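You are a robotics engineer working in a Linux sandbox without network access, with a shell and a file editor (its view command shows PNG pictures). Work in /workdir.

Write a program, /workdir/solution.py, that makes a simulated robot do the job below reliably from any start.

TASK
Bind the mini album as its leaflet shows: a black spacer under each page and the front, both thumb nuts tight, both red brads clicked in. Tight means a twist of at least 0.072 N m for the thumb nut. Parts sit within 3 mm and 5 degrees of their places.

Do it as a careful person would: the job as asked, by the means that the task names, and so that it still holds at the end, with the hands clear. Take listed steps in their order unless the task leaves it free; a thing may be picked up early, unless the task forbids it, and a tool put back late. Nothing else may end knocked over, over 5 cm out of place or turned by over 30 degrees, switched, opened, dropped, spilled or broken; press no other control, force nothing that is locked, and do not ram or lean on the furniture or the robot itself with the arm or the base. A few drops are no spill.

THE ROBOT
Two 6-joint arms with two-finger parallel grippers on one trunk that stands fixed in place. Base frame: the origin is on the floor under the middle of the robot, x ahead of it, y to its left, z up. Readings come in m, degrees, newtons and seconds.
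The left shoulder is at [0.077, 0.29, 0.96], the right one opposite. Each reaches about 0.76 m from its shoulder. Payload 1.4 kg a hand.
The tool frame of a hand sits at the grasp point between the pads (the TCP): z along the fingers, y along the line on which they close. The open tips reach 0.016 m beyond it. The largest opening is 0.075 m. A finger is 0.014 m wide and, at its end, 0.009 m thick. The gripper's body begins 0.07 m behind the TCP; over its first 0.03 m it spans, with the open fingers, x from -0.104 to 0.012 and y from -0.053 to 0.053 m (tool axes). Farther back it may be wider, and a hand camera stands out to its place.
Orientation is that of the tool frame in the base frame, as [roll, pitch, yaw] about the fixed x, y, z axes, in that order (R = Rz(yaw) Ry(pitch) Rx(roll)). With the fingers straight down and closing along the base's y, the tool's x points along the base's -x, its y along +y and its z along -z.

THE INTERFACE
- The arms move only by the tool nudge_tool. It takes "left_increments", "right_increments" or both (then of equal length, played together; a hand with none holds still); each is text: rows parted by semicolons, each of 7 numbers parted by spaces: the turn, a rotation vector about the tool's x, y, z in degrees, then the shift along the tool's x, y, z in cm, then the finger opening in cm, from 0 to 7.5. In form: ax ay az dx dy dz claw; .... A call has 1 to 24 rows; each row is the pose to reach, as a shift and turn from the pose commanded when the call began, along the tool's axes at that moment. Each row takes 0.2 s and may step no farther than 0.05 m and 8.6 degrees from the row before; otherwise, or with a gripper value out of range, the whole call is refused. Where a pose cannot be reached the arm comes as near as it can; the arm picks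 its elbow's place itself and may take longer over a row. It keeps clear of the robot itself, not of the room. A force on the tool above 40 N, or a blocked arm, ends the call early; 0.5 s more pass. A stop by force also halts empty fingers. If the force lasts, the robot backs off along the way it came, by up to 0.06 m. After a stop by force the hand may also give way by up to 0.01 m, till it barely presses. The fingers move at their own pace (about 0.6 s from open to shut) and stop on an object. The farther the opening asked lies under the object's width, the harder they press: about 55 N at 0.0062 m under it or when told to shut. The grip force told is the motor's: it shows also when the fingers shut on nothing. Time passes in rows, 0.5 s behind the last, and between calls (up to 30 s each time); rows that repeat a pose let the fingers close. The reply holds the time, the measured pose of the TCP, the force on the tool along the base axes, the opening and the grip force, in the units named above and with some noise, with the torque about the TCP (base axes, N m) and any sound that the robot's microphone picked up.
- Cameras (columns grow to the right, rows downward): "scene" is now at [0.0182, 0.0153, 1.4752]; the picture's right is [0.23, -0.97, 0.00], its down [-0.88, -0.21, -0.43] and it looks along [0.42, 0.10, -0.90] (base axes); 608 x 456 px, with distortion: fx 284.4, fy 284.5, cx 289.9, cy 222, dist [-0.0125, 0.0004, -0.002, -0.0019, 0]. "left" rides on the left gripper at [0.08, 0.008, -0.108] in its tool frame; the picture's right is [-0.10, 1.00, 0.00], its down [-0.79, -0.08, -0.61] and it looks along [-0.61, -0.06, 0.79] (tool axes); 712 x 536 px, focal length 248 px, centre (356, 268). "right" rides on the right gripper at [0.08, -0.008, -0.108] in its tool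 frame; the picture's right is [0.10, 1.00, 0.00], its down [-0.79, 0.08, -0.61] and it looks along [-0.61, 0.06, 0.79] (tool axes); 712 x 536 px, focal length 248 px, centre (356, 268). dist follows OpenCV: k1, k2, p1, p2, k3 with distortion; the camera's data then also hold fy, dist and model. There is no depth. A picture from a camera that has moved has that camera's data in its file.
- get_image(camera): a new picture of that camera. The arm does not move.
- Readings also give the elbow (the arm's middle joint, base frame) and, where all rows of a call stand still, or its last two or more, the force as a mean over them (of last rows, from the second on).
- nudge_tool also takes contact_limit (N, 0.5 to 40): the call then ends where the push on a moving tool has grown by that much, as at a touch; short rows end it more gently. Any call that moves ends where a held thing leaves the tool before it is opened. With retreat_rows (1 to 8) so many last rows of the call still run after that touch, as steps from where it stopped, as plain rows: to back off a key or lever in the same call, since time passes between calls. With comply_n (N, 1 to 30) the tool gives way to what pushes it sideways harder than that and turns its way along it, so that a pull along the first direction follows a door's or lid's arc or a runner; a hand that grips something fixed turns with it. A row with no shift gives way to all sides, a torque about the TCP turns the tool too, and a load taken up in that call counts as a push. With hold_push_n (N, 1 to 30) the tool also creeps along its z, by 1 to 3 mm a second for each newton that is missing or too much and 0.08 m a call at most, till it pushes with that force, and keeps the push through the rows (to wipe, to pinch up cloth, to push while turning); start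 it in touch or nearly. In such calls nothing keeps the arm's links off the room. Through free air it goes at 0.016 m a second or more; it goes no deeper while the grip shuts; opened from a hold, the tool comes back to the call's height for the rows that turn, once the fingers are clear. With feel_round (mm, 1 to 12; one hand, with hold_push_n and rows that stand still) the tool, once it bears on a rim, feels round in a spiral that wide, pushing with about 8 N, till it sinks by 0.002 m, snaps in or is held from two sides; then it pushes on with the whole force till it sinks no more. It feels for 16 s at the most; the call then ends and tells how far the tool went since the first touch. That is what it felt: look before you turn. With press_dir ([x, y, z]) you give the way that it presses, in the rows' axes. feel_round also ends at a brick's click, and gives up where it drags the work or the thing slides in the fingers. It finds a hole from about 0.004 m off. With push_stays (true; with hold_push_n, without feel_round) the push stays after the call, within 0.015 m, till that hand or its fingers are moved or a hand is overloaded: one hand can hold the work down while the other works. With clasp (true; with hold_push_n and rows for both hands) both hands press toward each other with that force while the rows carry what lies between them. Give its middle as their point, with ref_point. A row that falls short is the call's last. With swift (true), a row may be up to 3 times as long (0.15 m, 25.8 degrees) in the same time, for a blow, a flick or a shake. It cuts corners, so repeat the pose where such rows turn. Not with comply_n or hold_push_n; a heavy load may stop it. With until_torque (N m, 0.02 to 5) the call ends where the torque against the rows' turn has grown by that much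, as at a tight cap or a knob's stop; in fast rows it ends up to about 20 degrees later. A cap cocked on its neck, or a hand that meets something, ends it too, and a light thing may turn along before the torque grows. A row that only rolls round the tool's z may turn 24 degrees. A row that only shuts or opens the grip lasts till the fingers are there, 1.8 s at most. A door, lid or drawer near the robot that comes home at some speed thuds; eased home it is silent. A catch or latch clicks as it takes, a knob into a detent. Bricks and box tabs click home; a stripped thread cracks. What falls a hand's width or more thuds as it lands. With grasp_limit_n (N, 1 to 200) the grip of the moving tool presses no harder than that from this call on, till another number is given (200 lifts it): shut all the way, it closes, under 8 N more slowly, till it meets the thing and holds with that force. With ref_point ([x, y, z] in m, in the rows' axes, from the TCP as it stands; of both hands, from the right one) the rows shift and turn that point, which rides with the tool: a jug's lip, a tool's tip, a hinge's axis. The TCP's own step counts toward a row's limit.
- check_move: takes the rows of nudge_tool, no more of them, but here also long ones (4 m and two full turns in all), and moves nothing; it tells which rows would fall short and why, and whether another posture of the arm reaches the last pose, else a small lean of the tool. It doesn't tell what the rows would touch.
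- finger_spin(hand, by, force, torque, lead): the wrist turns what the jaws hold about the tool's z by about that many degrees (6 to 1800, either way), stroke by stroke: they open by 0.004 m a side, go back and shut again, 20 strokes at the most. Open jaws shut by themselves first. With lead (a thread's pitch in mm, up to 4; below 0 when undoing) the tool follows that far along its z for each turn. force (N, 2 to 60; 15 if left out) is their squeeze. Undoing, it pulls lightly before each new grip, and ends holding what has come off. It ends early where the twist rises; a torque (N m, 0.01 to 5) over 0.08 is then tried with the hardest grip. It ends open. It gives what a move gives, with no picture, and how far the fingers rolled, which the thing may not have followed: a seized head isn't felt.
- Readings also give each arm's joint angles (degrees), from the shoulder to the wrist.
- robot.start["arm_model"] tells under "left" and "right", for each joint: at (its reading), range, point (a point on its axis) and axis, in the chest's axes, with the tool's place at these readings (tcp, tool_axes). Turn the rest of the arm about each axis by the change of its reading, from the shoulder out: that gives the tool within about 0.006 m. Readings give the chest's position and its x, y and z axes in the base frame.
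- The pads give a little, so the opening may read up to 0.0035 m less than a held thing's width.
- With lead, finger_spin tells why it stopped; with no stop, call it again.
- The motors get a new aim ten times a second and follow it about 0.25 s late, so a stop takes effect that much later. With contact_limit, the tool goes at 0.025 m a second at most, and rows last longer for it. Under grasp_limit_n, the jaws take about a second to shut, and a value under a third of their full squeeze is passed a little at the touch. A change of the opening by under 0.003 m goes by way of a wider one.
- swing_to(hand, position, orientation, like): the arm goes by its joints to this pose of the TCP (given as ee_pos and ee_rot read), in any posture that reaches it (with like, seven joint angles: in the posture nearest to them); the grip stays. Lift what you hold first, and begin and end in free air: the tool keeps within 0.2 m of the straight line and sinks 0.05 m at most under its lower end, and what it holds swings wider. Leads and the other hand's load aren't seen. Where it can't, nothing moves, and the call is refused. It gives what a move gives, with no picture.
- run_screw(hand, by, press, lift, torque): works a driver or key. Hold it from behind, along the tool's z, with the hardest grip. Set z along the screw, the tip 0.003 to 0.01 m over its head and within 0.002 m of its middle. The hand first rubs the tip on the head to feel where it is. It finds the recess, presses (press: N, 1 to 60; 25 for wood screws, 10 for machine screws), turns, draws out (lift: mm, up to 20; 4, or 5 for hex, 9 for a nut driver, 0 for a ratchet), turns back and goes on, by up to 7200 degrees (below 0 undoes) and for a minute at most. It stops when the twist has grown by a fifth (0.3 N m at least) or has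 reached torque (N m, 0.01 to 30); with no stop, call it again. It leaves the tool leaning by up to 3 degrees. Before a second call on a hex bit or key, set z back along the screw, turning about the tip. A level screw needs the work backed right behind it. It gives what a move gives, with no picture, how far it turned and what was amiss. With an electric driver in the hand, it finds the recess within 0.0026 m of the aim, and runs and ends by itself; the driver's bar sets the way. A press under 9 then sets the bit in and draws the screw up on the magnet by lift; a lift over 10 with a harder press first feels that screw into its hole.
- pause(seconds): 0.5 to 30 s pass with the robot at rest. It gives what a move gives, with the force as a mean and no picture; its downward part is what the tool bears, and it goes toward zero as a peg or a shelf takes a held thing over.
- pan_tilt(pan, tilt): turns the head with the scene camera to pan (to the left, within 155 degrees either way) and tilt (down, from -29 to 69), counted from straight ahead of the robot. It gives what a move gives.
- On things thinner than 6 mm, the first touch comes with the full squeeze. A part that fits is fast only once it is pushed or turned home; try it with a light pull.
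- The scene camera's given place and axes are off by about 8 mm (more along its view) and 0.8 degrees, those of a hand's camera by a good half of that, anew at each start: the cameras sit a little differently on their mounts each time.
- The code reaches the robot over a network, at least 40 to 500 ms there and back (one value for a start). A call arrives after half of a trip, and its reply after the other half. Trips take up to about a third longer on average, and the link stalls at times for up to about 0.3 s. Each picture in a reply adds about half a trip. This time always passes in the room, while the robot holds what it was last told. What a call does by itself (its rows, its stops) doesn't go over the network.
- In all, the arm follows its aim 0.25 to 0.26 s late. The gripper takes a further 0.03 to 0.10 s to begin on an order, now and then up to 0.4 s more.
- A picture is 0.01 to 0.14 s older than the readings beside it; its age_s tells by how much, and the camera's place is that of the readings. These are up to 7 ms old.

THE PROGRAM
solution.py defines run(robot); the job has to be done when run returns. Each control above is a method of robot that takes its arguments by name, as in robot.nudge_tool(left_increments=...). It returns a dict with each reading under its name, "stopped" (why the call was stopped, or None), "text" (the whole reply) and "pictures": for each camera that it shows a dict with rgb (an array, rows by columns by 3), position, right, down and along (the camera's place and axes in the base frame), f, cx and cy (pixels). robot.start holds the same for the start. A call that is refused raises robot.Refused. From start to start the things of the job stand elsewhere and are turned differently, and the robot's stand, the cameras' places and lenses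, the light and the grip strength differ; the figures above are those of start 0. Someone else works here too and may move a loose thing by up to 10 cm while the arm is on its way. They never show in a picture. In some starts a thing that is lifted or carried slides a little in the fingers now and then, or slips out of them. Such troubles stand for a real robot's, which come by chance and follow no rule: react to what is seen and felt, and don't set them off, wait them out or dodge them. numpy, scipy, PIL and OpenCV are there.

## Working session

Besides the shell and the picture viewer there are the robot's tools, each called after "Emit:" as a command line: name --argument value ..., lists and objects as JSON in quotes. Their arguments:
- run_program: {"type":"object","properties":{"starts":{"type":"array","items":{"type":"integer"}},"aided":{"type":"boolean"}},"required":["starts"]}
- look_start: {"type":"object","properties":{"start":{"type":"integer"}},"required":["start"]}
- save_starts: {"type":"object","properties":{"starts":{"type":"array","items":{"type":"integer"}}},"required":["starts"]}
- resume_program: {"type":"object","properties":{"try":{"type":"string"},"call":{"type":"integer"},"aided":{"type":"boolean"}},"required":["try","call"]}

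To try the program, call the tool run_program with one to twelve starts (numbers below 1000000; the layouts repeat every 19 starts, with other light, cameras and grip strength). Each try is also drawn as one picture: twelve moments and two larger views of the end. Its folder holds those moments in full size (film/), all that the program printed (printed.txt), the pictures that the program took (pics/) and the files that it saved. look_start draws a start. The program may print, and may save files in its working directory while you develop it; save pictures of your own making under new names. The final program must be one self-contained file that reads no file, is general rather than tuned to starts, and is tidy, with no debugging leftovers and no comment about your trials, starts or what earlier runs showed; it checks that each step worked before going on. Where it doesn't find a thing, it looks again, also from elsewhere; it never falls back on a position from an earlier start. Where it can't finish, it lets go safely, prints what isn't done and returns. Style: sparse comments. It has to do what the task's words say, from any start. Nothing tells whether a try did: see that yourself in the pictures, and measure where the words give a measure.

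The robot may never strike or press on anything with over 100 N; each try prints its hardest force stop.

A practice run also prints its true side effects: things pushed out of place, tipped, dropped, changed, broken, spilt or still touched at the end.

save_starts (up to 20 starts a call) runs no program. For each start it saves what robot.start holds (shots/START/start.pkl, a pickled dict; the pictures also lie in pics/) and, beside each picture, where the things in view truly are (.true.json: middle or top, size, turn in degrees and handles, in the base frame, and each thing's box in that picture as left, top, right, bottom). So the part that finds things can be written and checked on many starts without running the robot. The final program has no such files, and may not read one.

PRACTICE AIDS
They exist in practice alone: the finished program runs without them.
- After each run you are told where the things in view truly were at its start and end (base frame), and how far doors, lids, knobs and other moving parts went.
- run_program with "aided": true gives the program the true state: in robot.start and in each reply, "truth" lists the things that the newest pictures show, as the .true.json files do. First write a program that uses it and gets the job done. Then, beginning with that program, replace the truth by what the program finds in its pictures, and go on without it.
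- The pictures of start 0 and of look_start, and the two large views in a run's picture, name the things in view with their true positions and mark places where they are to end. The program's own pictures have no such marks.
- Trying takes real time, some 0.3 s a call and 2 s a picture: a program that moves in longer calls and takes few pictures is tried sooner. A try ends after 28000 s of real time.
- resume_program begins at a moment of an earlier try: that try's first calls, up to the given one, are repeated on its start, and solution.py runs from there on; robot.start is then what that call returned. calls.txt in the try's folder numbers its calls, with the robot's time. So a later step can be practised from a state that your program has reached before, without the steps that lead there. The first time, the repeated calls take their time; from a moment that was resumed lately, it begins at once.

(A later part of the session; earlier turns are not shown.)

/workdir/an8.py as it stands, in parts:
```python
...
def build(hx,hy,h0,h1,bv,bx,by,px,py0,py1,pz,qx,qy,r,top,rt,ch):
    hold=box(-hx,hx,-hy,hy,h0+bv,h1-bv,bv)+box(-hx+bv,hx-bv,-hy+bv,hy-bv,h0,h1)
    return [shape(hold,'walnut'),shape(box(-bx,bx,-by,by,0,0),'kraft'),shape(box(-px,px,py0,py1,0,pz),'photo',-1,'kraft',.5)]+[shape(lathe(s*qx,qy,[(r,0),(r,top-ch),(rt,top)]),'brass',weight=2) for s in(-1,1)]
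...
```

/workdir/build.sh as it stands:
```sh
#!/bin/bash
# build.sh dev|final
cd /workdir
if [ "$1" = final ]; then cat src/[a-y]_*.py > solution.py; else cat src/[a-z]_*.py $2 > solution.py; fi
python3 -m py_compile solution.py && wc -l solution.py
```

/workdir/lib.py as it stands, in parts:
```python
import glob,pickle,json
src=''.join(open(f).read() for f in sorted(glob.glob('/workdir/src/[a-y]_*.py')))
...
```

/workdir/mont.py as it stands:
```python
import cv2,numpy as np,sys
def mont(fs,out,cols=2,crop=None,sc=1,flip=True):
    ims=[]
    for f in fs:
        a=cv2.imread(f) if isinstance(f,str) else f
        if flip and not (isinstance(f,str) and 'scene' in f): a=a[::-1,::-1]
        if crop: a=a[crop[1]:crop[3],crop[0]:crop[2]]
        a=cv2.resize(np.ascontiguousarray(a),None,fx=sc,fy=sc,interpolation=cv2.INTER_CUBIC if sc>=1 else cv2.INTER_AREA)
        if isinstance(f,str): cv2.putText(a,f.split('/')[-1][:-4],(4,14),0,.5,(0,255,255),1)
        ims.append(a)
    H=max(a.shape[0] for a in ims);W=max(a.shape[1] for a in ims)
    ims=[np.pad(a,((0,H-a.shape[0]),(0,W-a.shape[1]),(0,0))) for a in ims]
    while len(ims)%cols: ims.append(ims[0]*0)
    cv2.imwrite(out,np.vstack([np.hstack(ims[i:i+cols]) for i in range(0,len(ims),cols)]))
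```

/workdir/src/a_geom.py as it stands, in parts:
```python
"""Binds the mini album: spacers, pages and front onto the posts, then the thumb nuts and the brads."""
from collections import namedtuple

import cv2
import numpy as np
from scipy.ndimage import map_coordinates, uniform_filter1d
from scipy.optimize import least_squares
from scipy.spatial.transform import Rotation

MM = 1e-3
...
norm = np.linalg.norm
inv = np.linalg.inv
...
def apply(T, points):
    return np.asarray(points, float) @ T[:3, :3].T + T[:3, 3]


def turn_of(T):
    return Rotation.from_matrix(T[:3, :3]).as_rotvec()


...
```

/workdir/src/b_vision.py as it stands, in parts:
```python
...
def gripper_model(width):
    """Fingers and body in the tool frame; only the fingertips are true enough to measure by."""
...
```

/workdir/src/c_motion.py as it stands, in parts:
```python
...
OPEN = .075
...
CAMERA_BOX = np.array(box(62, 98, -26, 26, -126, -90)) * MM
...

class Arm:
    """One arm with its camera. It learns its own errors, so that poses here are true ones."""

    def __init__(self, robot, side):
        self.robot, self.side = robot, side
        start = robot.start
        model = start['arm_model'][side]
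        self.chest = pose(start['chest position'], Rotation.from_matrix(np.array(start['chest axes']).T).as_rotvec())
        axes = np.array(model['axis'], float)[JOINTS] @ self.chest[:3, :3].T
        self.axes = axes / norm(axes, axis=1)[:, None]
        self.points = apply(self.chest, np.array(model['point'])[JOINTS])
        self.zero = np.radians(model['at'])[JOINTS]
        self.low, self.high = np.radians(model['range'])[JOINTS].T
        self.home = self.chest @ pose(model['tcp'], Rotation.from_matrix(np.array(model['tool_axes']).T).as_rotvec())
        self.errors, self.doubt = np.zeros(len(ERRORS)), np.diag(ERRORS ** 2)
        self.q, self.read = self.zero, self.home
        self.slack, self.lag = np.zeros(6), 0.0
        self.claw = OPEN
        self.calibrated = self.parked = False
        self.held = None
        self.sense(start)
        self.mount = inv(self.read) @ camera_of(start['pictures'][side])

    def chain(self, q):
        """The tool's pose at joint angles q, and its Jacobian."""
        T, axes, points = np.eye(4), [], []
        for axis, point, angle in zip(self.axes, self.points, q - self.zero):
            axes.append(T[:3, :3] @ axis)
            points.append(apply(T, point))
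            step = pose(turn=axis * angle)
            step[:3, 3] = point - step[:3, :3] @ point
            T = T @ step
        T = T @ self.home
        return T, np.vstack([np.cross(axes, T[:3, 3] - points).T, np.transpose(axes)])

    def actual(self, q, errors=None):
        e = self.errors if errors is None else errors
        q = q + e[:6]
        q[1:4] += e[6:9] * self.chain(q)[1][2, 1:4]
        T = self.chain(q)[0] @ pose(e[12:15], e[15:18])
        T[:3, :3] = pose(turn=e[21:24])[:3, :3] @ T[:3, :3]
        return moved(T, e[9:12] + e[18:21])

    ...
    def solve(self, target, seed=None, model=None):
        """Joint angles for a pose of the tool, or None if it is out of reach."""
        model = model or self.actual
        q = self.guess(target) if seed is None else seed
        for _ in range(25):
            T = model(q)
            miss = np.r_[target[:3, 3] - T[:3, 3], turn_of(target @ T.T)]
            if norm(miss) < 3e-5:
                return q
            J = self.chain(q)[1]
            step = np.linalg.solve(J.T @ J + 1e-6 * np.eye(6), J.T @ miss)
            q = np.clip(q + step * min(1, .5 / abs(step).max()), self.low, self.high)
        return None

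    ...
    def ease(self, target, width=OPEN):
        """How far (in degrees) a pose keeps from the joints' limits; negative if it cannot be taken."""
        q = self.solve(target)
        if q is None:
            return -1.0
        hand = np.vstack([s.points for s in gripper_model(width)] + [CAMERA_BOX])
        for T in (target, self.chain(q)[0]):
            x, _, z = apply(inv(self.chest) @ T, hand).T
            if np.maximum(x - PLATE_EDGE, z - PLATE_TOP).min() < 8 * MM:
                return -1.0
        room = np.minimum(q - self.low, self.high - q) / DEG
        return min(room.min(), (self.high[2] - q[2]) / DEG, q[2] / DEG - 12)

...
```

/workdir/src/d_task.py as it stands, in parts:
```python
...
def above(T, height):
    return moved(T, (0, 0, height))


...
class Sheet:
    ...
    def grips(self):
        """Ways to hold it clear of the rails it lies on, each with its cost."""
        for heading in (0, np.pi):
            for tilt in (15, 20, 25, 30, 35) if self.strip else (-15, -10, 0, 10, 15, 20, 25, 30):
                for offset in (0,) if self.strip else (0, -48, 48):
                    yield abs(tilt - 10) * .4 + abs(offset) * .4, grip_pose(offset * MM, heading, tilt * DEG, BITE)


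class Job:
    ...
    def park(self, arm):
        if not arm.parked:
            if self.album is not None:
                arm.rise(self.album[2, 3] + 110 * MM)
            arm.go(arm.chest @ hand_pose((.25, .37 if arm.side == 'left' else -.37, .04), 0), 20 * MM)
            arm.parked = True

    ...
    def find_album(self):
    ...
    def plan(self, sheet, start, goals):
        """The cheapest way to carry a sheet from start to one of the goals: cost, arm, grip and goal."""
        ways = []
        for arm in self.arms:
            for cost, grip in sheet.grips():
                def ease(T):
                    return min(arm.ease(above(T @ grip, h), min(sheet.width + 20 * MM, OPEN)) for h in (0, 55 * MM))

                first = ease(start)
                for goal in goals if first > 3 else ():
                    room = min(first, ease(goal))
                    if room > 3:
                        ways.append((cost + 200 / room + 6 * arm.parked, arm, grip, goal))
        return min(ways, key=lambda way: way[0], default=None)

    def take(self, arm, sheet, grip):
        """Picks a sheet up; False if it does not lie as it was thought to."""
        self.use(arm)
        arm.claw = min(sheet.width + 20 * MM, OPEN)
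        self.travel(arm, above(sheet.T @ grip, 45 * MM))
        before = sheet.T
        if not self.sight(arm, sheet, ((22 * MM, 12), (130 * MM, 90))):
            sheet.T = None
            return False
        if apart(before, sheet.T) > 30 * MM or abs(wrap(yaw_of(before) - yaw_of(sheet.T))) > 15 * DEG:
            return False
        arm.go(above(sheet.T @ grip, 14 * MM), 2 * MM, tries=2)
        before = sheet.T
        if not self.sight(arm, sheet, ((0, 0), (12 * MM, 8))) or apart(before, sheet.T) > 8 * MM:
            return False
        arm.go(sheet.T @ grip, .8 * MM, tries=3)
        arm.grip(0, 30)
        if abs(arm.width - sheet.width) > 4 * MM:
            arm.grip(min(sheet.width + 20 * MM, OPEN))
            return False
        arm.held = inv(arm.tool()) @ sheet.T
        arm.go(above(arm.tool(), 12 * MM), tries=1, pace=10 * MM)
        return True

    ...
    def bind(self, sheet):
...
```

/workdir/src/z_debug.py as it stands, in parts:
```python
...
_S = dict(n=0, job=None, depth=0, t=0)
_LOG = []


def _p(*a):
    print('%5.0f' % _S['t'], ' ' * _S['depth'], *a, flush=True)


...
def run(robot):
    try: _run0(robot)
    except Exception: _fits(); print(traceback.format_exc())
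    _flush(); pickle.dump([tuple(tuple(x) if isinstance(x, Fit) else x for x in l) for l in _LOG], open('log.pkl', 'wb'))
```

```bash
cd /workdir; python3 - <<'E'
s=open('src/a_geom.py').read()
s=s.replace('''    return Rotation.from_matrix(T[:3, :3]).as_rotvec()
''','''    sine = np.array([T[2, 1] - T[1, 2], T[0, 2] - T[2, 0], T[1, 0] - T[0, 1]]) / 2
    cosine = (T[0, 0] + T[1, 1] + T[2, 2] - 1) / 2
    if cosine < -.9:
        return Rotation.from_matrix(T[:3, :3]).as_rotvec()
    return sine / np.sinc(np.arctan2(norm(sine), cosine) / np.pi)
''')
s=s.replace("from scipy.optimize import least_squares\n","")
open('src/a_geom.py','w').write(s)
s=open('src/c_motion.py').read()
a=s.index("        T, axes, points = np.eye(4), [], []");b=s.index("    def actual")
s=s[:a]+'''        angles = (q - self.zero)[:, None, None]
        frames = np.eye(4) + np.sin(angles) * self.screws + (1 - np.cos(angles)) * self.screws @ self.screws
        for k in range(1, 6):
            frames[k] = frames[k - 1] @ frames[k]
        T = frames[5] @ self.home
        axes = (frames[:, :3, :3] @ self.axes[..., None])[..., 0].T
        arms = T[:3, 3:] - (frames[:, :3, :3] @ self.points[..., None])[..., 0].T - frames[:, :3, 3].T
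        return T, np.vstack([axes[[1, 2, 0]] * arms[[2, 0, 1]] - axes[[2, 0, 1]] * arms[[1, 2, 0]], axes])

'''+s[b:]
s=s.replace('''        self.zero = np''','''        self.screws = np.zeros((6, 4, 4))
        self.screws[:, :3, :3] = np.cross(np.eye(3), self.axes[:, None])
        self.screws[:, :3, 3] = np.cross(self.points, self.axes)
        self.zero = np''')
s=s.replace('''        for _ in range(25):
            T = model(q)''','''        for _ in range(16):
            T = model(q)''')
s=s.replace('''        hand = np.vstack([s.points for s in gripper_model(width)] + [CAMERA_BOX])
        for T in (target, self.chain(q)[0]):
            x, _, z = apply(inv(self.chest) @ T, hand).T''','''        for T in (target, self.chain(q)[0]):
            x, _, z = apply(inv(self.chest) @ T, hand_points(width)).T''')
s=s.replace('''class Arm:''','''@lru_cache(maxsize=None)
def hand_points(width):
    """Points all over the hand and its camera, in the tool frame."""
    solids = [s.points for s in gripper_model(width)] + [CAMERA_BOX]
    return np.vstack([(t * p[:, None] + (1 - t) * p).reshape(-1, 3) for p in solids for t in (.17, .33, .5)])


class Arm:''')
open('src/c_motion.py','w').write(s)
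s=open('src/a_geom.py').read()
s=s.replace("from collections import namedtuple\n","from collections import namedtuple\nfrom functools import lru_cache\n").replace("from scipy.ndimage import map_coordinates, uniform_filter1d","from scipy.ndimage import uniform_filter1d")
open('src/a_geom.py','w').write(s)
s=open('src/d_task.py').read()
a=s.index("        ways = []\n");b=s.index("    def take")
s=s[:a]+'''        def ease(T):
            return min(arm.ease(above(T @ grip, h), min(sheet.width + 20 * MM, OPEN)) for h in (0, 55 * MM))

        best = None
        options = [(cost + 6 * arm.parked, arm, grip) for arm in self.arms for cost, grip in sheet.grips()]
        for cost, arm, grip in sorted(options, key=lambda option: option[0]):
            if best and cost + 4 > best[0]:
                break
            first = ease(start)
            for goal in goals if first > 3 else ():
                room = min(first, ease(goal))
                if room > 3 and (best is None or cost + 200 / room < best[0]):
                    best = cost + 200 / room, arm, grip, goal
        return best

'''+s[b:]
open('src/d_task.py','w').write(s)
E
sed -i 's/^import glob,pickle,json/import glob,pickle,json\nfrom scipy.optimize import least_squares/' lib.py
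timeout 300 python3 an15.py
```

```text
0 ['l15/-4(12)', 'r20/-5(18)', 'None', 'l15/-4(20)', 'r10/-2(12)', 'r20/-5(17)', 'l10/-2(11)', 'via l-10/-50(38)'] 5.0
1 ['l15/-4(12)', 'r25/-6(19)', 'None', 'r0/0(22)', 'r10/-2(12)', 'r20/-5(16)', 'l10/-2(11)', 'via l-10/-2(19)'] 3.8
2 ['l15/-4(12)', 'r20/-5(19)', 'l20/-53(61)', 'l10/-2(13)', 'r10/-2(12)', 'r20/-5(16)', 'l10/-2(11)', 'via l-10/-50(38)'] 4.3
3 ['l15/-4(12)', 'r25/-6(19)', 'None', 'l15/-4(17)', 'r10/-2(11)', 'r15/-4(14)', 'l10/-2(11)', 'via l-10/-50(38)'] 4.4
4 ['l15/-4(12)', 'r25/-6(20)', 'None', 'l10/-2(12)', 'r10/-2(12)', 'r15/-4(15)', 'l10/-2(11)', 'via l-10/-50(39)'] 4.5
5 ['l15/-4(12)', 'r30/-7(22)', 'l30/-56(61)', 'l10/-2(11)', 'r10/-2(13)', 'r20/-5(16)', 'l10/-2(11)', 'via l-10/-50(39)'] 4.2
6 ['l15/-4(12)', 'r25/-6(19)', 'None', 'l15/-4(16)', 'r10/-2(12)', 'r15/-4(14)', 'l10/-2(11)', 'via l-10/-50(39)'] 4.5
7 ['l15/-4(12)', 'r30/-7(22)', 'None', 'l15/-4(31)', 'r10/-2(12)', 'r15/-4(15)', 'l10/-2(11)', 'via l-10/-2(19)'] 4.2
8 ['l15/-4(12)', 'r25/-6(19)', 'None', 'l15/-4(18)', 'r10/-2(12)', 'r15/-4(14)', 'l10/-2(11)', 'via l-10/-50(38)'] 4.7
9 ['l15/-4(12)', 'r25/-6(19)', 'None', 'l15/-4(19)', 'r10/-2(11)', 'r15/-4(14)', 'l10/-2(11)', 'via l-10/-50(38)'] 4.4
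10 ['l15/-4(12)', 'r25/-6(20)', 'None', 'l15/-4(14)', 'r10/-2(12)', 'r20/-5(16)', 'l10/-2(11)', 'via l-10/-50(39)'] 4.9
11 ['l15/-4(12)', 'r25/-6(19)', 'None', 'r-10/45(46)', 'r10/-2(14)', 'r20/-5(16)', 'l10/-2(11)', 'via l-10/-2(20)'] 5.5
12 ['l15/-4(12)', 'r30/-7(22)', 'l20/-53(63)', 'l15/-4(16)', 'r10/-2(13)', 'r20/-5(19)', 'l10/-2(11)', 'via l-10/-50(38)'] 4.6
13 ['l15/-4(12)', 'r30/-7(22)', 'None', 'r10/2(13)', 'r10/-2(11)', 'r15/-4(14)', 'l10/-2(11)', 'via l-10/-2(20)'] 3.9
14 ['l15/-4(12)', 'r25/-6(19)', 'None', 'l15/-4(20)', 'r10/-2(13)', 'r15/-4(14)', 'l10/-2(11)', 'via l-15/-4(22)'] 4.2
15 ['l15/-4(12)', 'r30/-7(22)', 'None', 'l15/-4(17)', 'r10/-2(14)', 'r20/-5(16)', 'l10/-2(11)', 'via l-10/-50(39)'] 5.4
16 ['l15/-4(12)', 'r25/-6(19)', 'l20/-53(55)', 'l15/-4(15)', 'r10/-2(12)', 'r20/-5(17)', 'l10/-2(11)', 'via l-10/-50(38)'] 4.8
17 ['l15/-4(12)', 'r20/-5(16)', 'l30/-56(84)', 'l15/-4(14)', 'r10/-2(13)', 'r20/-5(16)', 'l10/-2(11)', 'via l-10/-50(39)'] 4.5
18 ['l15/-4(12)', 'r25/-6(19)', 'None', 'l10/-2(13)', 'r15/-4(14)', 'r20/-5(17)', 'l10/-2(11)', 'via l-10/-50(39)'] 5.6
```

```bash
cd /workdir
python3 - <<'E'
s=open('src/z_debug.py').read()
s=s.replace("""    print('%5.0f' % _S['t'], ' ' * _S['depth'], *a, flush=True)""","""    print('%5.0f' % _S['t'], ' ' * _S['depth'], *a, flush=True, file=_F)""")
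s=s.replace("_LOG = []\n","_LOG = []\n_F = open('trace.txt', 'w')\n")
s=s.replace("print(traceback.format_exc())","print(traceback.format_exc()[-700:]); _p(traceback.format_exc())")
open('src/z_debug.py','w').write(s)
E
cat > x1.py <<'E'

def _work(self):
    self.find_album()
    for sheet in self.sheets[:2]:
        self.bind(sheet)
    for arm in self.arms:
        self.park(arm)
Job.work = _work
E
./build.sh dev x1.py
```

```text
1049 solution.py
```

Emit:
run_program --starts '[0,3]'

```text
start 0: the program ran to its end; ended at 227 s after 140 calls; force stops 0; side effects: none; picture: runs/006_start0/film.png
truly, at the start (base frame, m): spacer strip middle [0.412, 0.16, 0.76], turned 38.0 degrees; album page middle [0.259, 0.115, 0.761], turned -143.0 degrees; spacer strip middle [0.441, 0.123, 0.76], turned 38.0 degrees; album page middle [0.59, -0.182, 0.761], turned 58.0 degrees; spacer strip middle [0.47, 0.086, 0.76], turned 38.0 degrees; album page middle [0.514, -0.134, 0.761], turned 58.0 degrees; spacer strip middle [0.498, 0.049, 0.76], turned 38.0 degrees; album page middle [0.206, 0.188, 0.761], turned -143.0 degrees; spacer strip middle [0.527, 0.012, 0.76], turned 38.0 degrees; album front middle [0.328, 0.275, 0.759], turned -45.0 degrees; thumb nut middle [0.578, -0.046, 0.752], turned -148.0 degrees; berry brad middle [0.624, -0.009, 0.757], turned -148.0 degrees; thumb nut middle [0.683, -0.138, 0.752], turned -134.0 degrees; berry brad middle [0.65, -0.052, 0.757], turned -148.0 degrees; page rest middle [0.233, 0.152, 0.751], turned -53.0 degrees; album back middle [0.377, -0.026, 0.778], turned -45.0 degrees
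truly, at the end (base frame, m): spacer strip middle [0.412, 0.16, 0.76], turned 38.0 degrees; album page middle [0.259, 0.115, 0.761], turned -143.0 degrees; spacer strip middle [0.441, 0.123, 0.76], turned 38.0 degrees; album page middle [0.59, -0.182, 0.761], turned 58.0 degrees; spacer strip middle [0.47, 0.086, 0.76], turned 38.0 degrees; album page middle [0.514, -0.134, 0.761], turned 58.0 degrees; spacer strip middle [0.498, 0.049, 0.76], turned 38.0 degrees; album page middle [0.206, 0.188, 0.761], turned -143.0 degrees; spacer strip middle [0.391, -0.012, 0.762], turned -44.0 degrees; album front middle [0.328, 0.275, 0.759], turned -45.0 degrees; thumb nut middle [0.578, -0.046, 0.752], turned -148.0 degrees; berry brad middle [0.624, -0.009, 0.757], turned -148.0 degrees; thumb nut middle [0.683, -0.138, 0.752], turned -134.0 degrees; berry brad middle [0.65, -0.052, 0.757], turned -148.0 degrees; page rest middle [0.233, 0.152, 0.751], turned -53.0 degrees; cover rest middle [0.328, 0.275, 0.751], turned 45.0 degrees
truly, parts that move: red gift box right lid wing turns from 90 (shut) to 0 (open) degrees: 0 at the start, 0 to 0 on the way, 0 at the end
Traceback (most recent call last):
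  File "solution.py", line 1039, in run
    try: _run0(robot)
         ~~~~~^^^^^^^
  File "solution.py", line 916, in run
    Job(robot).work()
    ~~~~~~~~~~~~~~~^^
  File "solution.py", line 1046, in _work
    self.bind(sheet)
    ~~~~~~~~~^^^^^^^
  File "solution.py", line 989, in f
    try: r = f0(self, *a, **k)
             ~~^^^^^^^^^^^^^^^
  File "solution.py", line 905, in bind
    raise Trouble('the %s could not be fetched' % sheet.name)
<run_path>.Trouble: the blue could not be fetched

start 3: the program ran to its end; ended at 194 s after 99 calls; force stops 0; side effects: none; picture: runs/006_start3/film.png
truly, at the start (base frame, m): spacer strip middle [0.411, 0.158, 0.76], turned 40.0 degrees; album page middle [0.268, 0.111, 0.761], turned -138.0 degrees; spacer strip middle [0.441, 0.122, 0.76], turned 40.0 degrees; album page middle [0.556, -0.195, 0.761], turned 50.0 degrees; spacer strip middle [0.471, 0.086, 0.76], turned 40.0 degrees; album page middle [0.487, -0.137, 0.761], turned 50.0 degrees; spacer strip middle [0.501, 0.05, 0.76], turned 40.0 degrees; album page middle [0.208, 0.178, 0.761], turned -138.0 degrees; spacer strip middle [0.532, 0.014, 0.76], turned 40.0 degrees; album front middle [0.3, 0.264, 0.759], turned -51.0 degrees; thumb nut middle [0.592, -0.1, 0.752], turned -112.0 degrees; berry brad middle [0.637, -0.021, 0.757], turned -139.0 degrees; thumb nut middle [0.652, -0.123, 0.752], turned -115.0 degrees; berry brad middle [0.67, -0.059, 0.757], turned -139.0 degrees; page rest middle [0.238, 0.144, 0.751], turned -48.0 degrees; cover rest middle [0.3, 0.264, 0.751], turned 39.0 degrees
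truly, at the end (base frame, m): spacer strip middle [0.411, 0.158, 0.76], turned 40.0 degrees; album page middle [0.376, -0.025, 0.767], turned -45.0 degrees; spacer strip middle [0.441, 0.122, 0.76], turned 40.0 degrees; album page middle [0.556, -0.195, 0.761], turned 50.0 degrees; spacer strip middle [0.471, 0.086, 0.76], turned 40.0 degrees; album page middle [0.487, -0.137, 0.761], turned 50.0 degrees; spacer strip middle [0.501, 0.05, 0.76], turned 40.0 degrees; album page middle [0.208, 0.178, 0.761], turned -138.0 degrees; spacer strip middle [0.391, -0.011, 0.762], turned -45.0 degrees; album front middle [0.3, 0.264, 0.759], turned -51.0 degrees; thumb nut middle [0.592, -0.1, 0.752], turned -112.0 degrees; berry brad middle [0.637, -0.021, 0.757], turned -139.0 degrees; thumb nut middle [0.652, -0.123, 0.752], turned -115.0 degrees; berry brad middle [0.67, -0.059, 0.757], turned -139.0 degrees; red gift box right lid wing middle [0.205, 0.432, 0.746], turned to 0.0 degrees (shut 90.0, open 0.0); cover rest middle [0.3, 0.264, 0.751], turned 39.0 degrees
truly, parts that move: red gift box right lid wing turns from 90 (shut) to 0 (open) degrees: 0 at the start, 0 to 0 on the way, 0 at the end; red gift box right back ear turns from 90 (shut) to 0 (open) degrees: 0 at the start, 0 to 0 on the way, 0 at the end
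```

```bash
cd /workdir; cut -c1-170 runs/006_start3/trace.txt
```

```text
    2   go -> [ 250. -370. 1000.] x1 off [ 0.23 -1.17 -0.1 ] [ 0.2  -0.2  -0.04] F [2.2, -1.4, 0.7] w 74.9
    4   go -> [ 250.  370. 1000.] x1 off [-0.53  0.24  0.8 ] [ 0.6  -0.2   0.16] F [0.5, -0.1, 1.4] w 75.0
    4     o001 walnut 0.95 171 [-16.03 -16.09  47.34   0.06   0.09   2.6 ] (6 fits)
    4   survey -> 
      spacer [537.8  23.2 768.2] yaw 42.0 lean 0.0
      blue [273.8 121.2 768.2] yaw -138.0 lean 0.0
      spacer [507.8  59.2 768.2] yaw 42.0 lean 0.0
      red [ 557.8 -186.8  768.2] yaw 48.0 lean 0.0
      spacer [477.8  95.2 768.2] yaw 42.0 lean 0.0
      cream [ 491.8 -126.8  768.2] yaw 48.0 lean 0.0
      spacer [447.8 131.2 768.2] yaw 42.0 lean 0.0
      green [215.8 189.2 768.2] yaw -138.0 lean 0.0
      spacer [417.8 167.2 768.2] yaw 42.0 lean 0.0
      front [307.8 273.2 768.2] yaw -54.0 lean 0.0
    4  find_album -> [381.8 -16.8 768.2] yaw -45.4 lean 0.0
    4  bind ==== spacer
    4   plan -> spacer cost 20 right grip [-7.  0. 12.] tilt 25
   37     go -> [382. -17. 888.] x1 off [ 0.87  0.84 -1.69] [-0.08 -0.07 -0.58] F [-8.8, -7.8, -2.3] w 74.9
   42       o002 walnut 0.93 522 [-0.04  0.03 -0.04 -0.01 -0.14 -0.12] (2 fits)
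   42     go -> [340.  -0. 858.] x1 off [-3.96 -1.77 -0.29] [-0.44  0.43  0.67] F [2.6, 2.0, 0.3] w 74.9
   46       o003 walnut 0.94 643 [-0.04  0.02 -0.07  0.06 -0.03 -0.03] (2 fits)
   46     go -> [427.  23. 863.] x1 off [2.23 1.5  1.31] [ 0.26 -0.3  -0.  ] F [1.1, 0.2, 0.5] w 74.9
   51       o004 walnut 0.95 417 [-0.02 -0.01 -0.   -0.   -0.03 -0.01] (2 fits)
   51     go -> [393. -60. 858.] x1 off [-1.72 -1.42 -1.19] [-0.02  0.49 -0.08] F [3.5, 2.8, 0.3] w 74.9
   56       o005 walnut 0.96 613 [ 0.23  0.26 -0.72  0.22 -0.41 -0.24] (2 fits)
   56     go -> [352. -43. 853.] x1 off [ 0.63 -0.16  0.71] [-0.09 -0.35 -0.08] F [1.1, 0.7, 0.3] w 74.9
   56       o006 walnut 0.96 473 [-0.02 -0.   -0.02  0.03 -0.05 -0.02] (2 fits)
   56       o007 black 1.0 80 [ 4.93 -1.29 -1.22  0.1   0.04 -0.29] 
   56     learn [  8.84 -19.    -7.38  -2.83   2.22   3.67] -> [ 0.06 -0.02  0.06 -0.06  0.25  0.1 ]
   56     learn [-1.7   3.38 -1.03  1.03 -0.   -0.29] -> [-0.01  0.   -0.06  0.09 -0.04 -0.04]
   56     learn [-2.75  3.3   0.34  0.1   0.51 -0.15] -> [-0.02  0.01  0.03 -0.09  0.   -0.04]
   56     learn [ 0.14  0.19 -0.09 -0.63  0.6  -0.15] -> [ 0.    0.    0.07 -0.21  0.14 -0.01]
   56     learn [-0.86 -0.14  0.57 -0.06  0.28  0.16] -> [ 0.01 -0.05  0.13 -0.05  0.13  0.09]
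   56    calibrate -> right J [-0.09 -0.44  0.12 -2.29  2.08  2.93] sag [-0.14 -0.61 -1.14] base [-8.07 14.13  7.52] tool [ 0.34 -0.   -0.72 -0.44 -0.29  0.27]
   60    go -> [533.  19. 836.] x1 off [-1.99  0.21  0.81] [0.13 0.26 0.28] F [-5.6, -3.2, 0.1] w 36.0
   62    go -> [533.  19. 825.] x1 off [ 0.95  0.29 -1.44] [-0.1  -0.14 -0.34] F [-9.4, -6.0, -0.3] w 36.0
   62      o008 black 0.85 174 [-1.61 -0.56  2.41  0.01  1.37  0.46] 
   62    sight -> True [539.4  26.3 767.4] yaw 39.6 lean 2.5
   64    go -> [534.  22. 793.] x1 off [ 0.6  -0.21  1.39] [ 0.28 -0.11  0.34] F [-0.3, -0.3, 0.4] w 36.0
   64      o009 black 0.98 177 [-2.2  -1.04  2.53  1.67 -0.4  -0.1 ] 
   64    sight -> True [538.3  24.2 770. ] yaw 39.5 lean 0.8
   68    go -> [533.  20. 782.] x3 off [ 1.38 -0.18  2.97] [-0.2  -0.26  0.28] F [-0.6, -0.2, 0.9] w 36.0
   70    grip -> w 15.0 f 26.9
   72    go -> [535.  20. 795.] x1 off [-0.59 -0.51 -2.13] [-0.27  0.15 -0.15] F [-0.4, -0.6, -1.1] w 15.0
   72   take -> True
   74   go -> [534.  19. 836.] x1 off [-0.77 -0.34 -0.45] [-0.07  0.07  0.1 ] F [9.7, 5.0, -0.9] w 15.0
   78   go -> [381. -10. 841.] x1 off [-0.63  0.71 -1.09] [ 0.48  0.01 -0.15] F [3.4, 2.4, 1.4] w 15.0
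   79   go -> [381. -10. 841.] x1 off [ 0.9  -0.01  3.22] [-0.07 -0.19  0.08] F [2.0, 4.4, 0.5] w 15.0
   79     o010 black 0.92 116 [ 0.83 -1.14  0.98  0.75 -0.3  -0.1 ] 
   79     o010 walnut 0.9 525 [ 0.86  0.23  1.78 -0.2   0.05  0.22] 
   79   learn [ 0.86  0.23  1.78 -0.2   0.05  0.22] -> [-0.02  0.02  0.12 -0.08  0.05  0.05]
   79   hole_offsets -> [  0.68 -15.62  18.24   0.67 -15.89  18.9 ]
   81   go -> [392.   2. 832.] x1 off [-0.98 -0.13 -0.03] [-0.03  0.06  0.32] F [-4.8, -7.3, 0.3] w 15.0
   81     o011 black 0.91 117 [-0.39 -0.07  0.35 -0.02  0.21 -0.03] 
   81     o011 walnut 0.87 513 [-0.77 -0.91 -0.74 -0.55  0.03 -0.08] 
   81   learn [-0.77 -0.91 -0.74 -0.55  0.03 -0.08] -> [ 0.01 -0.04 -0.22 -0.32 -0.   -0.05]
   81   hole_offsets -> [-0.26 -0.39  9.06 -0.26  0.06  8.79]
   86   go -> [392.   2. 827.] x3 off [-0.03  1.8  -0.13] [0.3  0.27 0.05] F [0.9, 0.2, 0.3] w 15.0
   86     o012 black 0.92 117 [ 0.04  0.02 -0.03  0.13 -0.02  0.02] 
   86     o012 walnut 0.93 507 [ 0.37  0.82 -0.21 -0.89 -0.28  0.13] 
   86   learn [ 0.37  0.82 -0.21 -0.89 -0.28  0.13] -> [ 0.07  0.15 -0.18 -0.66 -0.08  0.01]
   86   hole_offsets -> [-1.48  0.47  3.33 -1.48  0.42  2.51]
   90   go -> [392.   2. 826.] x3 off [ 0.43 -0.01 -1.04] [ 0.   -0.11  0.27] F [5.9, 6.3, -0.3] w 15.0
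   90     o013 black 0.94 116 [ 0.03  0.02 -0.06 -0.09  0.01 -0.01] 
   90     o013 walnut 0.83 562 [-0.3   0.99  1.23  0.25  0.19  0.05] 
   90   learn [-0.3   0.99  1.23  0.25  0.19  0.05] -> [-0.09  0.07  0.29  0.1   0.06  0.03]
   90   hole_offsets -> [ 0.49 -0.62  0.28  0.49 -0.29  0.55]
   95   go -> [392.   2. 826.] x3 off [-0.92 -0.41 -0.54] [-0.22  0.22  0.4 ] F [-4.0, -5.0, -0.4] w 15.0
   95     o014 black 0.94 117 [ 0.08  0.   -0.09 -0.24 -0.03 -0.04] 
   95     o014 walnut 0.86 535 [ 0.06 -1.15 -0.99 -0.98 -0.2   0.  ] 
   95   learn [ 0.06 -1.15 -0.99 -0.98 -0.2   0.  ] -> [ 0.12 -0.08 -0.44 -0.59 -0.08 -0.05]
   95   hole_offsets -> [-0.1  -0.43  2.13 -0.11  0.    2.01]
   97   go -> [392.   2. 818.] x1 off [0.05 0.09 0.79] [ 0.25 -0.17 -0.37] F [-0.6, 0.0, 0.4] w 15.0
   97     o015 black 0.96 116 [ 0.54  0.21 -0.77 -0.19 -0.07  0.06] 
   97     o015 walnut 0.87 550 [-0.35  0.59  0.35 -0.08  0.01 -0.03] 
   97   learn [-0.35  0.59  0.35 -0.08  0.01 -0.03] -> [-0.06  0.09  0.1  -0.11  0.   -0.02]
   97   hole_offsets -> [ 0.77  0.06 -6.26  0.77 -0.35 -6.22]
  100   go -> [392.   2. 790.] x1 off [0.7  0.32 1.55] [-0.17  0.31  0.24] F [0.8, 0.1, 0.8] w 15.0
  100     o016 black 0.81 116 [-0.45 -0.14  0.56  0.15  0.11 -0.03] (16 fits)
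  100     o016 walnut 0.79 515 [-0.09  0.44 -0.24 -1.15 -0.1   0.05] (2 fits)
  100   learn [-0.09  0.44 -0.24 -1.15 -0.1   0.05] -> [-0.01  0.16 -0.11 -0.65  0.03 -0.05]
  100   hole_offsets -> [ -0.09   0.1  -31.84  -0.09   0.25 -32.32]
  103   go -> [392.   2. 790.] x1 off [ 0.08  0.04 -0.43] [-0.09  0.07  0.07] F [-1.4, -0.6, 1.5] w 15.0
  104   grip -> w 24.1 f 0.1
  106   go -> [394.   5. 815.] x1 off [-2.28 -1.52 -0.77] [-0.7   0.68 -0.  ] F [0.3, -0.4, -0.2] w 24.1
  106      o017 black 0.73 173 [ 0.73 -0.21  0.87  0.28  1.27 -0.25] 
  106      o017 walnut 0.84 549 [-0.48 -0.2   1.08  1.33  0.14 -0.18] 
  106    learn [-0.48 -0.2   1.08  1.33  0.14 -0.18] -> [-0.15 -0.12  0.38  0.78  0.02  0.04]
  106   lies_home -> True
  106  bind ==== blue
  106   plan -> blue cost 15 left grip [-3.  0. 11.] tilt 10
  109    go -> [393.   3. 878.] x1 off [-0.63 -0.39 -0.98] [-0.09  0.07  0.07] F [-1.7, -2.0, -1.0] w 24.1
  112    go -> [ 250. -370. 1000.] x1 off [-4.54  0.6  -0.88] [ 0.2  -0.08 -0.09] F [0.8, 0.9, -0.3] w 24.1
  116     go -> [382. -17. 888.] x1 off [-2.45 -1.59  6.01] [-0.78  0.35  0.29] F [-0.8, 1.1, -0.1] w 75.0
  121       o018 walnut 0.94 543 [ 0.18 -0.16 -0.72 -0.42 -0.17 -0.08] 
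  121     go -> [396.  26. 858.] x1 off [ 1.49 -0.23 -4.09] [ 0.18 -0.12 -0.66] F [1.8, -1.8, -0.5] w 75.0
  126       o019 walnut 0.96 750 [ 0.02  0.   -0.02 -0.08  0.03  0.  ] 
  126     go -> [425. -59. 863.] x1 off [ 0.69 -0.89  2.11] [0.07 0.07 0.19] F [-4.1, 4.7, 0.0] w 75.0
  130       o020 walnut 0.96 651 [-0.05  0.01 -0.01 -0.06 -0.01  0.01] 
  130     go -> [340. -31. 858.] x1 off [-1.01  2.88 -1.39] [0.05 0.08 0.07] F [0.4, -1.8, -0.7] w 75.0
  135       o021 walnut 0.99 786 [ 0.01 -0.04 -0.07 -0.02  0.02 -0.01] 
  135     go -> [353.  11. 853.] x1 off [ 1.56 -3.06  2.01] [-0.42 -0.29  0.01] F [-0.5, 0.5, -0.3] w 75.0
  135       o022 walnut 0.97 522 [ 0.09 -0.06 -0.24 -0.18 -0.01 -0.01] 
  135       o023 black 1.0 79 [-2.49 -1.12 -1.59 -0.01 -0.08 -0.12] 
  135     learn [-2.12 -5.6  -5.53  0.32  2.4   2.59] -> [-0.    0.01  0.09  0.11  0.12  0.01]
  135     learn [ 1.3   1.58 -1.87  0.52  0.13  0.41] -> [ 0.01  0.   -0.03  0.    0.02  0.03]
  135     learn [-0.28 -1.58  1.25  0.57 -1.25  0.38] -> [-0.36 -0.07 -0.06  0.23 -0.65  0.15]
  135     learn [ 2.22 -1.6  -1.27 -0.76  0.07 -0.01] -> [ 0.02 -0.01 -0.09 -0.07  0.02 -0.  ]
  135     learn [-0.55 -0.2  -0.11  0.03 -0.15  0.16] -> [-0.02  0.   -0.01  0.06 -0.11  0.06]
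  135    calibrate -> left J [ 0.02 -0.93 -0.26 -1.36 -0.34 -2.64] sag [-1.2  -0.09  0.08] base [-2.2  10.32  3.19] tool [0.24 0.48 0.02 0.39 0.26 0.17]
  140    go -> [276. 123. 836.] x1 off [ 1.42  1.06 -0.26] [ 0.17 -0.12 -0.1 ] F [0.2, -1.5, -0.4] w 75.0
  142    go -> [276. 123. 824.] x1 off [-1.71  0.14 -0.63] [0.   0.32 0.22] F [-2.7, 2.0, 0.2] w 75.0
  142      o024 blue 0.99 344 [ 0.    0.    0.05  0.04  0.05 -0.01] (2 fits)
  142    sight -> True [273.6 120.9 765.7] yaw -138.4 lean 0.4
  144    go -> [276. 123. 791.] x1 off [-1.62  0.62 -0.57] [ 0.18  0.2  -0.21] F [1.0, -0.3, 1.0] w 75.0
  144      o025 blue 0.98 373 [ 0.52  0.57  0.29 -0.09  0.22 -0.11] 
  144    sight -> True [273.6 120.1 765.9] yaw -138.5 lean 0.6
  149    go -> [276. 122. 777.] x3 off [-1.01 -0.62  0.98] [-0.25 -0.17 -0.21] F [0.8, -0.5, 0.7] w 75.0
  151    grip -> w 56.7 f 26.0
  152    go -> [274. 121. 790.] x1 off [-0.2  -0.21 -0.51] [ 0.08  0.34 -0.24] F [-0.7, -0.3, -4.0] w 56.7
  152   take -> True
  154   go -> [274. 120. 836.] x1 off [ 0.45  0.35 -2.04] [ 0.08  0.06 -0.12] F [-0.2, 0.1, -1.1] w 56.7
  158   go -> [371. -27. 838.] x1 off [-3.63 -0.77  2.47] [ 0.04  0.17 -0.39] F [-3.3, 4.2, 0.3] w 56.7
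  160   go -> [371. -27. 838.] x1 off [ 3.01  1.3  -1.1 ] [-0.09 -0.1   0.64] F [-2.2, 2.2, 0.2] w 56.7
  160     o026 blue 0.93 349 [ 0.24 -0.02  0.3   0.03  0.11  0.09] 
  160     o026 walnut 0.87 279 [ 0.36  0.13  1.03  0.21 -0.17  0.09] 
  160   learn [ 0.36  0.13  1.03  0.21 -0.17  0.09] -> [-0.02 -0.04  0.22  0.13 -0.1   0.01]
  160   hole_offsets -> [  0.88 -12.52  14.42   0.88 -11.59  14.36]
  162   go -> [381. -16. 830.] x1 off [-0.99  1.44 -2.47] [ 0.19  0.26 -0.15] F [0.4, 0.5, -0.1] w 56.7
  162     o027 blue 0.92 349 [ 0.03 -0.02 -0.04  0.09 -0.05  0.01] 
  162     o027 walnut 0.95 213 [-0.24 -0.24  0.51 -0.11 -0.41 -0.06] 
  162   learn [-0.24 -0.24  0.51 -0.11 -0.41 -0.06] -> [-0.08 -0.06  0.44 -0.1  -0.36 -0.04]
  162   hole_offsets -> [-1.51  0.53  5.65 -1.51  0.37  5.21]
  167   go -> [381. -16. 825.] x3 off [ 0.34 -1.2   3.44] [-0.24 -0.17  0.25] F [-4.6, 5.3, -1.3] w 56.7
  167     o028 blue 0.92 349 [ 0.01  0.   -0.01 -0.17 -0.02 -0.04] 
  167     o028 walnut 0.96 226 [ 0.31 -0.94  0.54  0.26 -0.14 -0.01] 
  167   learn [ 0.31 -0.94  0.54  0.26 -0.14 -0.01] -> [-0.01 -0.16  0.26  0.35 -0.08 -0.  ]
  167   hole_offsets -> [ 0.83 -0.05  5.94  0.83  0.25  6.29]
  171   go -> [381. -16. 824.] x3 off [-1.38 -1.21 -0.72] [-0.28  0.18 -0.41] F [2.2, -1.5, -0.6] w 56.7
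  171     o029 blue 0.91 349 [-0.02 -0.    0.02  0.07  0.04  0.  ] 
  171     o029 walnut 0.96 225 [-0.24  0.58  0.41 -0.01 -0.27  0.05] 
  171   learn [-0.24  0.58  0.41 -0.01 -0.27  0.05] -> [-0.06  0.07  0.3  -0.07 -0.24  0.02]
  171   hole_offsets -> [ 0.25 -2.07  1.57  0.25 -2.69  1.58]
  176   go -> [381. -16. 824.] x3 off [ 0.38 -0.13  0.97] [ 0.11 -0.1   0.46] F [2.6, -2.3, -0.2] w 56.7
  176     o030 blue 0.92 349 [ 0.01  0.   -0.01  0.05 -0.01  0.01] 
  176     o030 walnut 0.95 223 [ 0.13  0.2   0.63 -0.02 -0.15  0.03] 
  176   learn [ 0.13  0.2   0.63 -0.02 -0.15  0.03] -> [-0.03  0.01  0.32 -0.04 -0.13  0.01]
  176   hole_offsets -> [ 0.06 -0.25  2.73  0.06  0.36  2.7 ]
  179   go -> [381. -16. 816.] x1 off [ 0.08 -0.65  0.19] [ 0.   -0.   -0.13] F [0.2, -0.3, 0.2] w 56.7
  179     o031 blue 0.9 349 [ 0.03 -0.   -0.01 -0.13 -0.09 -0.04] 
  179     o031 walnut 0.93 225 [-0.27 -0.37  1.06  0.29 -1.06 -0.37] 
  179   learn [-0.27 -0.37  1.06  0.29 -1.06 -0.37] -> [-0.14 -0.29  1.04  0.22 -0.89 -0.23]
  179   hole_offsets -> [ 0.79 -0.25 -5.86  0.79 -0.3  -5.97]
  182   go -> [381. -16. 790.] x1 off [-0.3   0.31 -0.52] [-0.03 -0.07 -0.27] F [0.8, 0.2, 2.4] w 56.7
  182     o032 blue 0.85 349 [-0.06 -0.02  0.11  0.17  0.15  0.02] 
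  182     o032 walnut 0.95 291 [-0.29 -0.03 -1.06 -0.05  0.24  0.13] 
  182   learn [-0.29 -0.03 -1.06 -0.05  0.24  0.13] -> [ 0.01  0.01 -0.24 -0.01  0.11  0.04]
  182   hole_offsets -> [ -0.07   0.26 -31.27  -0.08  -0.21 -31.21]
  184   go -> [381. -16. 790.] x1 off [-0.2   0.2   0.29] [ 0.07  0.07 -0.04] F [-0.2, -0.6, 1.2] w 56.7
  185   grip -> w 66.2 f 0.1
  187   go -> [381. -16. 814.] x1 off [ 0.54 -0.46  2.4 ] [-0.07 -0.09 -0.23] F [1.3, -0.7, -0.9] w 66.2
  187      o033 blue 0.93 363 [-0.21  0.38 -0.33 -0.31 -0.03 -0.3 ] 
  187      o033 walnut 0.85 277 [ 0.56  0.29  1.29  0.5   0.16 -0.17] 
  187    learn [ 0.56  0.29  1.29  0.5   0.16 -0.17] -> [ 0.03 -0.04  0.34  0.31  0.17 -0.04]
  187   lies_home -> True
  190  go -> [381. -16. 878.] x1 off [ 0.01  0.04 -2.01] [ 0.27  0.15 -0.05] F [-0.2, -0.6, -0.7] w 66.2
  194  go -> [ 250.  370. 1000.] x1 off [-7.47 -0.65  0.03] [-0.26 -0.05  0.35] F [-2.4, -2.1, -2.0] w 66.2
```

```bash
cd /workdir; grep -n -A22 "==== blue" runs/006_start0/trace.txt | cut -c1-170; grep -n "calibrate" runs/006_start0/trace.txt | cut -c1-250
```

```text
80:   90  bind ==== blue
81-   90   plan -> blue cost 15 left grip [-3.  0. 11.] tilt 10
82-   93    go -> [375.  -8. 887.] x1 off [0.46 0.4  0.94] [ 0.1  -0.06  0.14] F [0.9, -0.8, -0.8] w 24.3
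83-   96    go -> [ 250. -370. 1000.] x1 off [-4.16  0.32 -2.39] [0.36 0.2  0.14] F [-1.2, 0.4, -1.6] w 24.3
84-  101     go -> [364. -26. 897.] x2 off [ 2.51 -0.27  0.64] [-0.1  -0.63 -0.56] F [0.9, -1.2, -0.8] w 75.0
85-  106       o016 walnut 0.96 488 [ 0.07 -0.11 -0.12 -0.29  0.11 -0.01] 
86-  106     go -> [380.  16. 867.] x2 off [ 1.8  -2.03  1.84] [-0.61 -0.1   0.19] F [0.9, -1.2, 0.9] w 75.0
87-  110       o017 walnut 0.93 707 [ 0.05  0.02 -0.12 -0.13 -0.    0.02] 
88-  110     go -> [405. -70. 872.] x1 off [-1.7  -0.89 -0.76] [ 0.07  0.07 -0.46] F [6.3, -5.8, 0.6] w 75.0
89-  114       o018 walnut 0.95 723 [-0.54  0.12  0.78  0.25  0.12 -0.2 ] 
90-  114     go -> [321. -39. 867.] x1 off [-1.97  3.67 -2.16] [0.61 0.42 0.16] F [0.7, -1.2, 0.2] w 75.0
91-  118       o019 walnut 0.87 742 [-0.01  0.05 -0.1   0.07 -0.19 -0.01] 
92-  118     go -> [337.   3. 862.] x1 off [ 1.16 -1.85  1.04] [-0.07  0.07  0.26] F [2.6, -3.2, -0.3] w 75.0
93-  118       o020 walnut 0.96 468 [ 0.08 -0.03 -0.25  0.1  -0.17  0.1 ] 
94-  118       o021 black 1.0 78 [-4.16 -0.17  2.47  0.06 -0.08 -0.03] 
95-  118     learn [ 22.99  -5.52 -12.89   0.88  -2.86   0.89] -> [-0.   -0.01 -0.06  0.13 -0.11  0.02]
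96-  118     learn [ 0.95  0.73 -1.    0.16 -1.05 -0.24] -> [ 0.01  0.02 -0.15  0.02 -0.14 -0.04]
97-  118     learn [ 1.78  1.36  2.7   0.97 -0.44  0.03] -> [-0.1   0.03  0.24  0.16  0.   -0.04]
98-  118     learn [ 1.71 -0.71  0.11  0.31 -0.94 -0.2 ] -> [ 0.   -0.01 -0.07  0.05 -0.1  -0.01]
99-  118     learn [-1.1   0.51 -0.77  0.12 -0.38  0.36] -> [ 0.04 -0.01 -0.28  0.06 -0.39  0.15]
100-  118    calibrate -> left J [ 0.02 -0.24  0.7   2.56 -1.1  -0.64] sag [-1.46 -1.23 -0.38] base [ 6.89  6.85 17.63] tool [ 0.38  0.49 -0.68  0.09 -0.41 -0.  ]
101-  124    go -> [251. 115. 845.] x1 off [-1.   -0.89 -1.18] [-0.32 -0.26 -0.53] F [2.0, -2.0, -0.6] w 75.0
102-  125    go -> [251. 115. 833.] x1 off [-0.14  1.91  0.22] [0.04 0.08 0.62] F [0.1, -1.3, 0.3] w 75.0
34:   54    calibrate -> right J [-0.19 -0.18  0.27 -0.94  0.26  0.99] sag [-0.   -0.41 -1.09] base [-16.02   1.57  17.57] tool [ 0.12  0.19 -0.78 -0.11 -0.15  0.07]
100:  118    calibrate -> left J [ 0.02 -0.24  0.7   2.56 -1.1  -0.64] sag [-1.46 -1.23 -0.38] base [ 6.89  6.85 17.63] tool [ 0.38  0.49 -0.68  0.09 -0.41 -0.  ]
```

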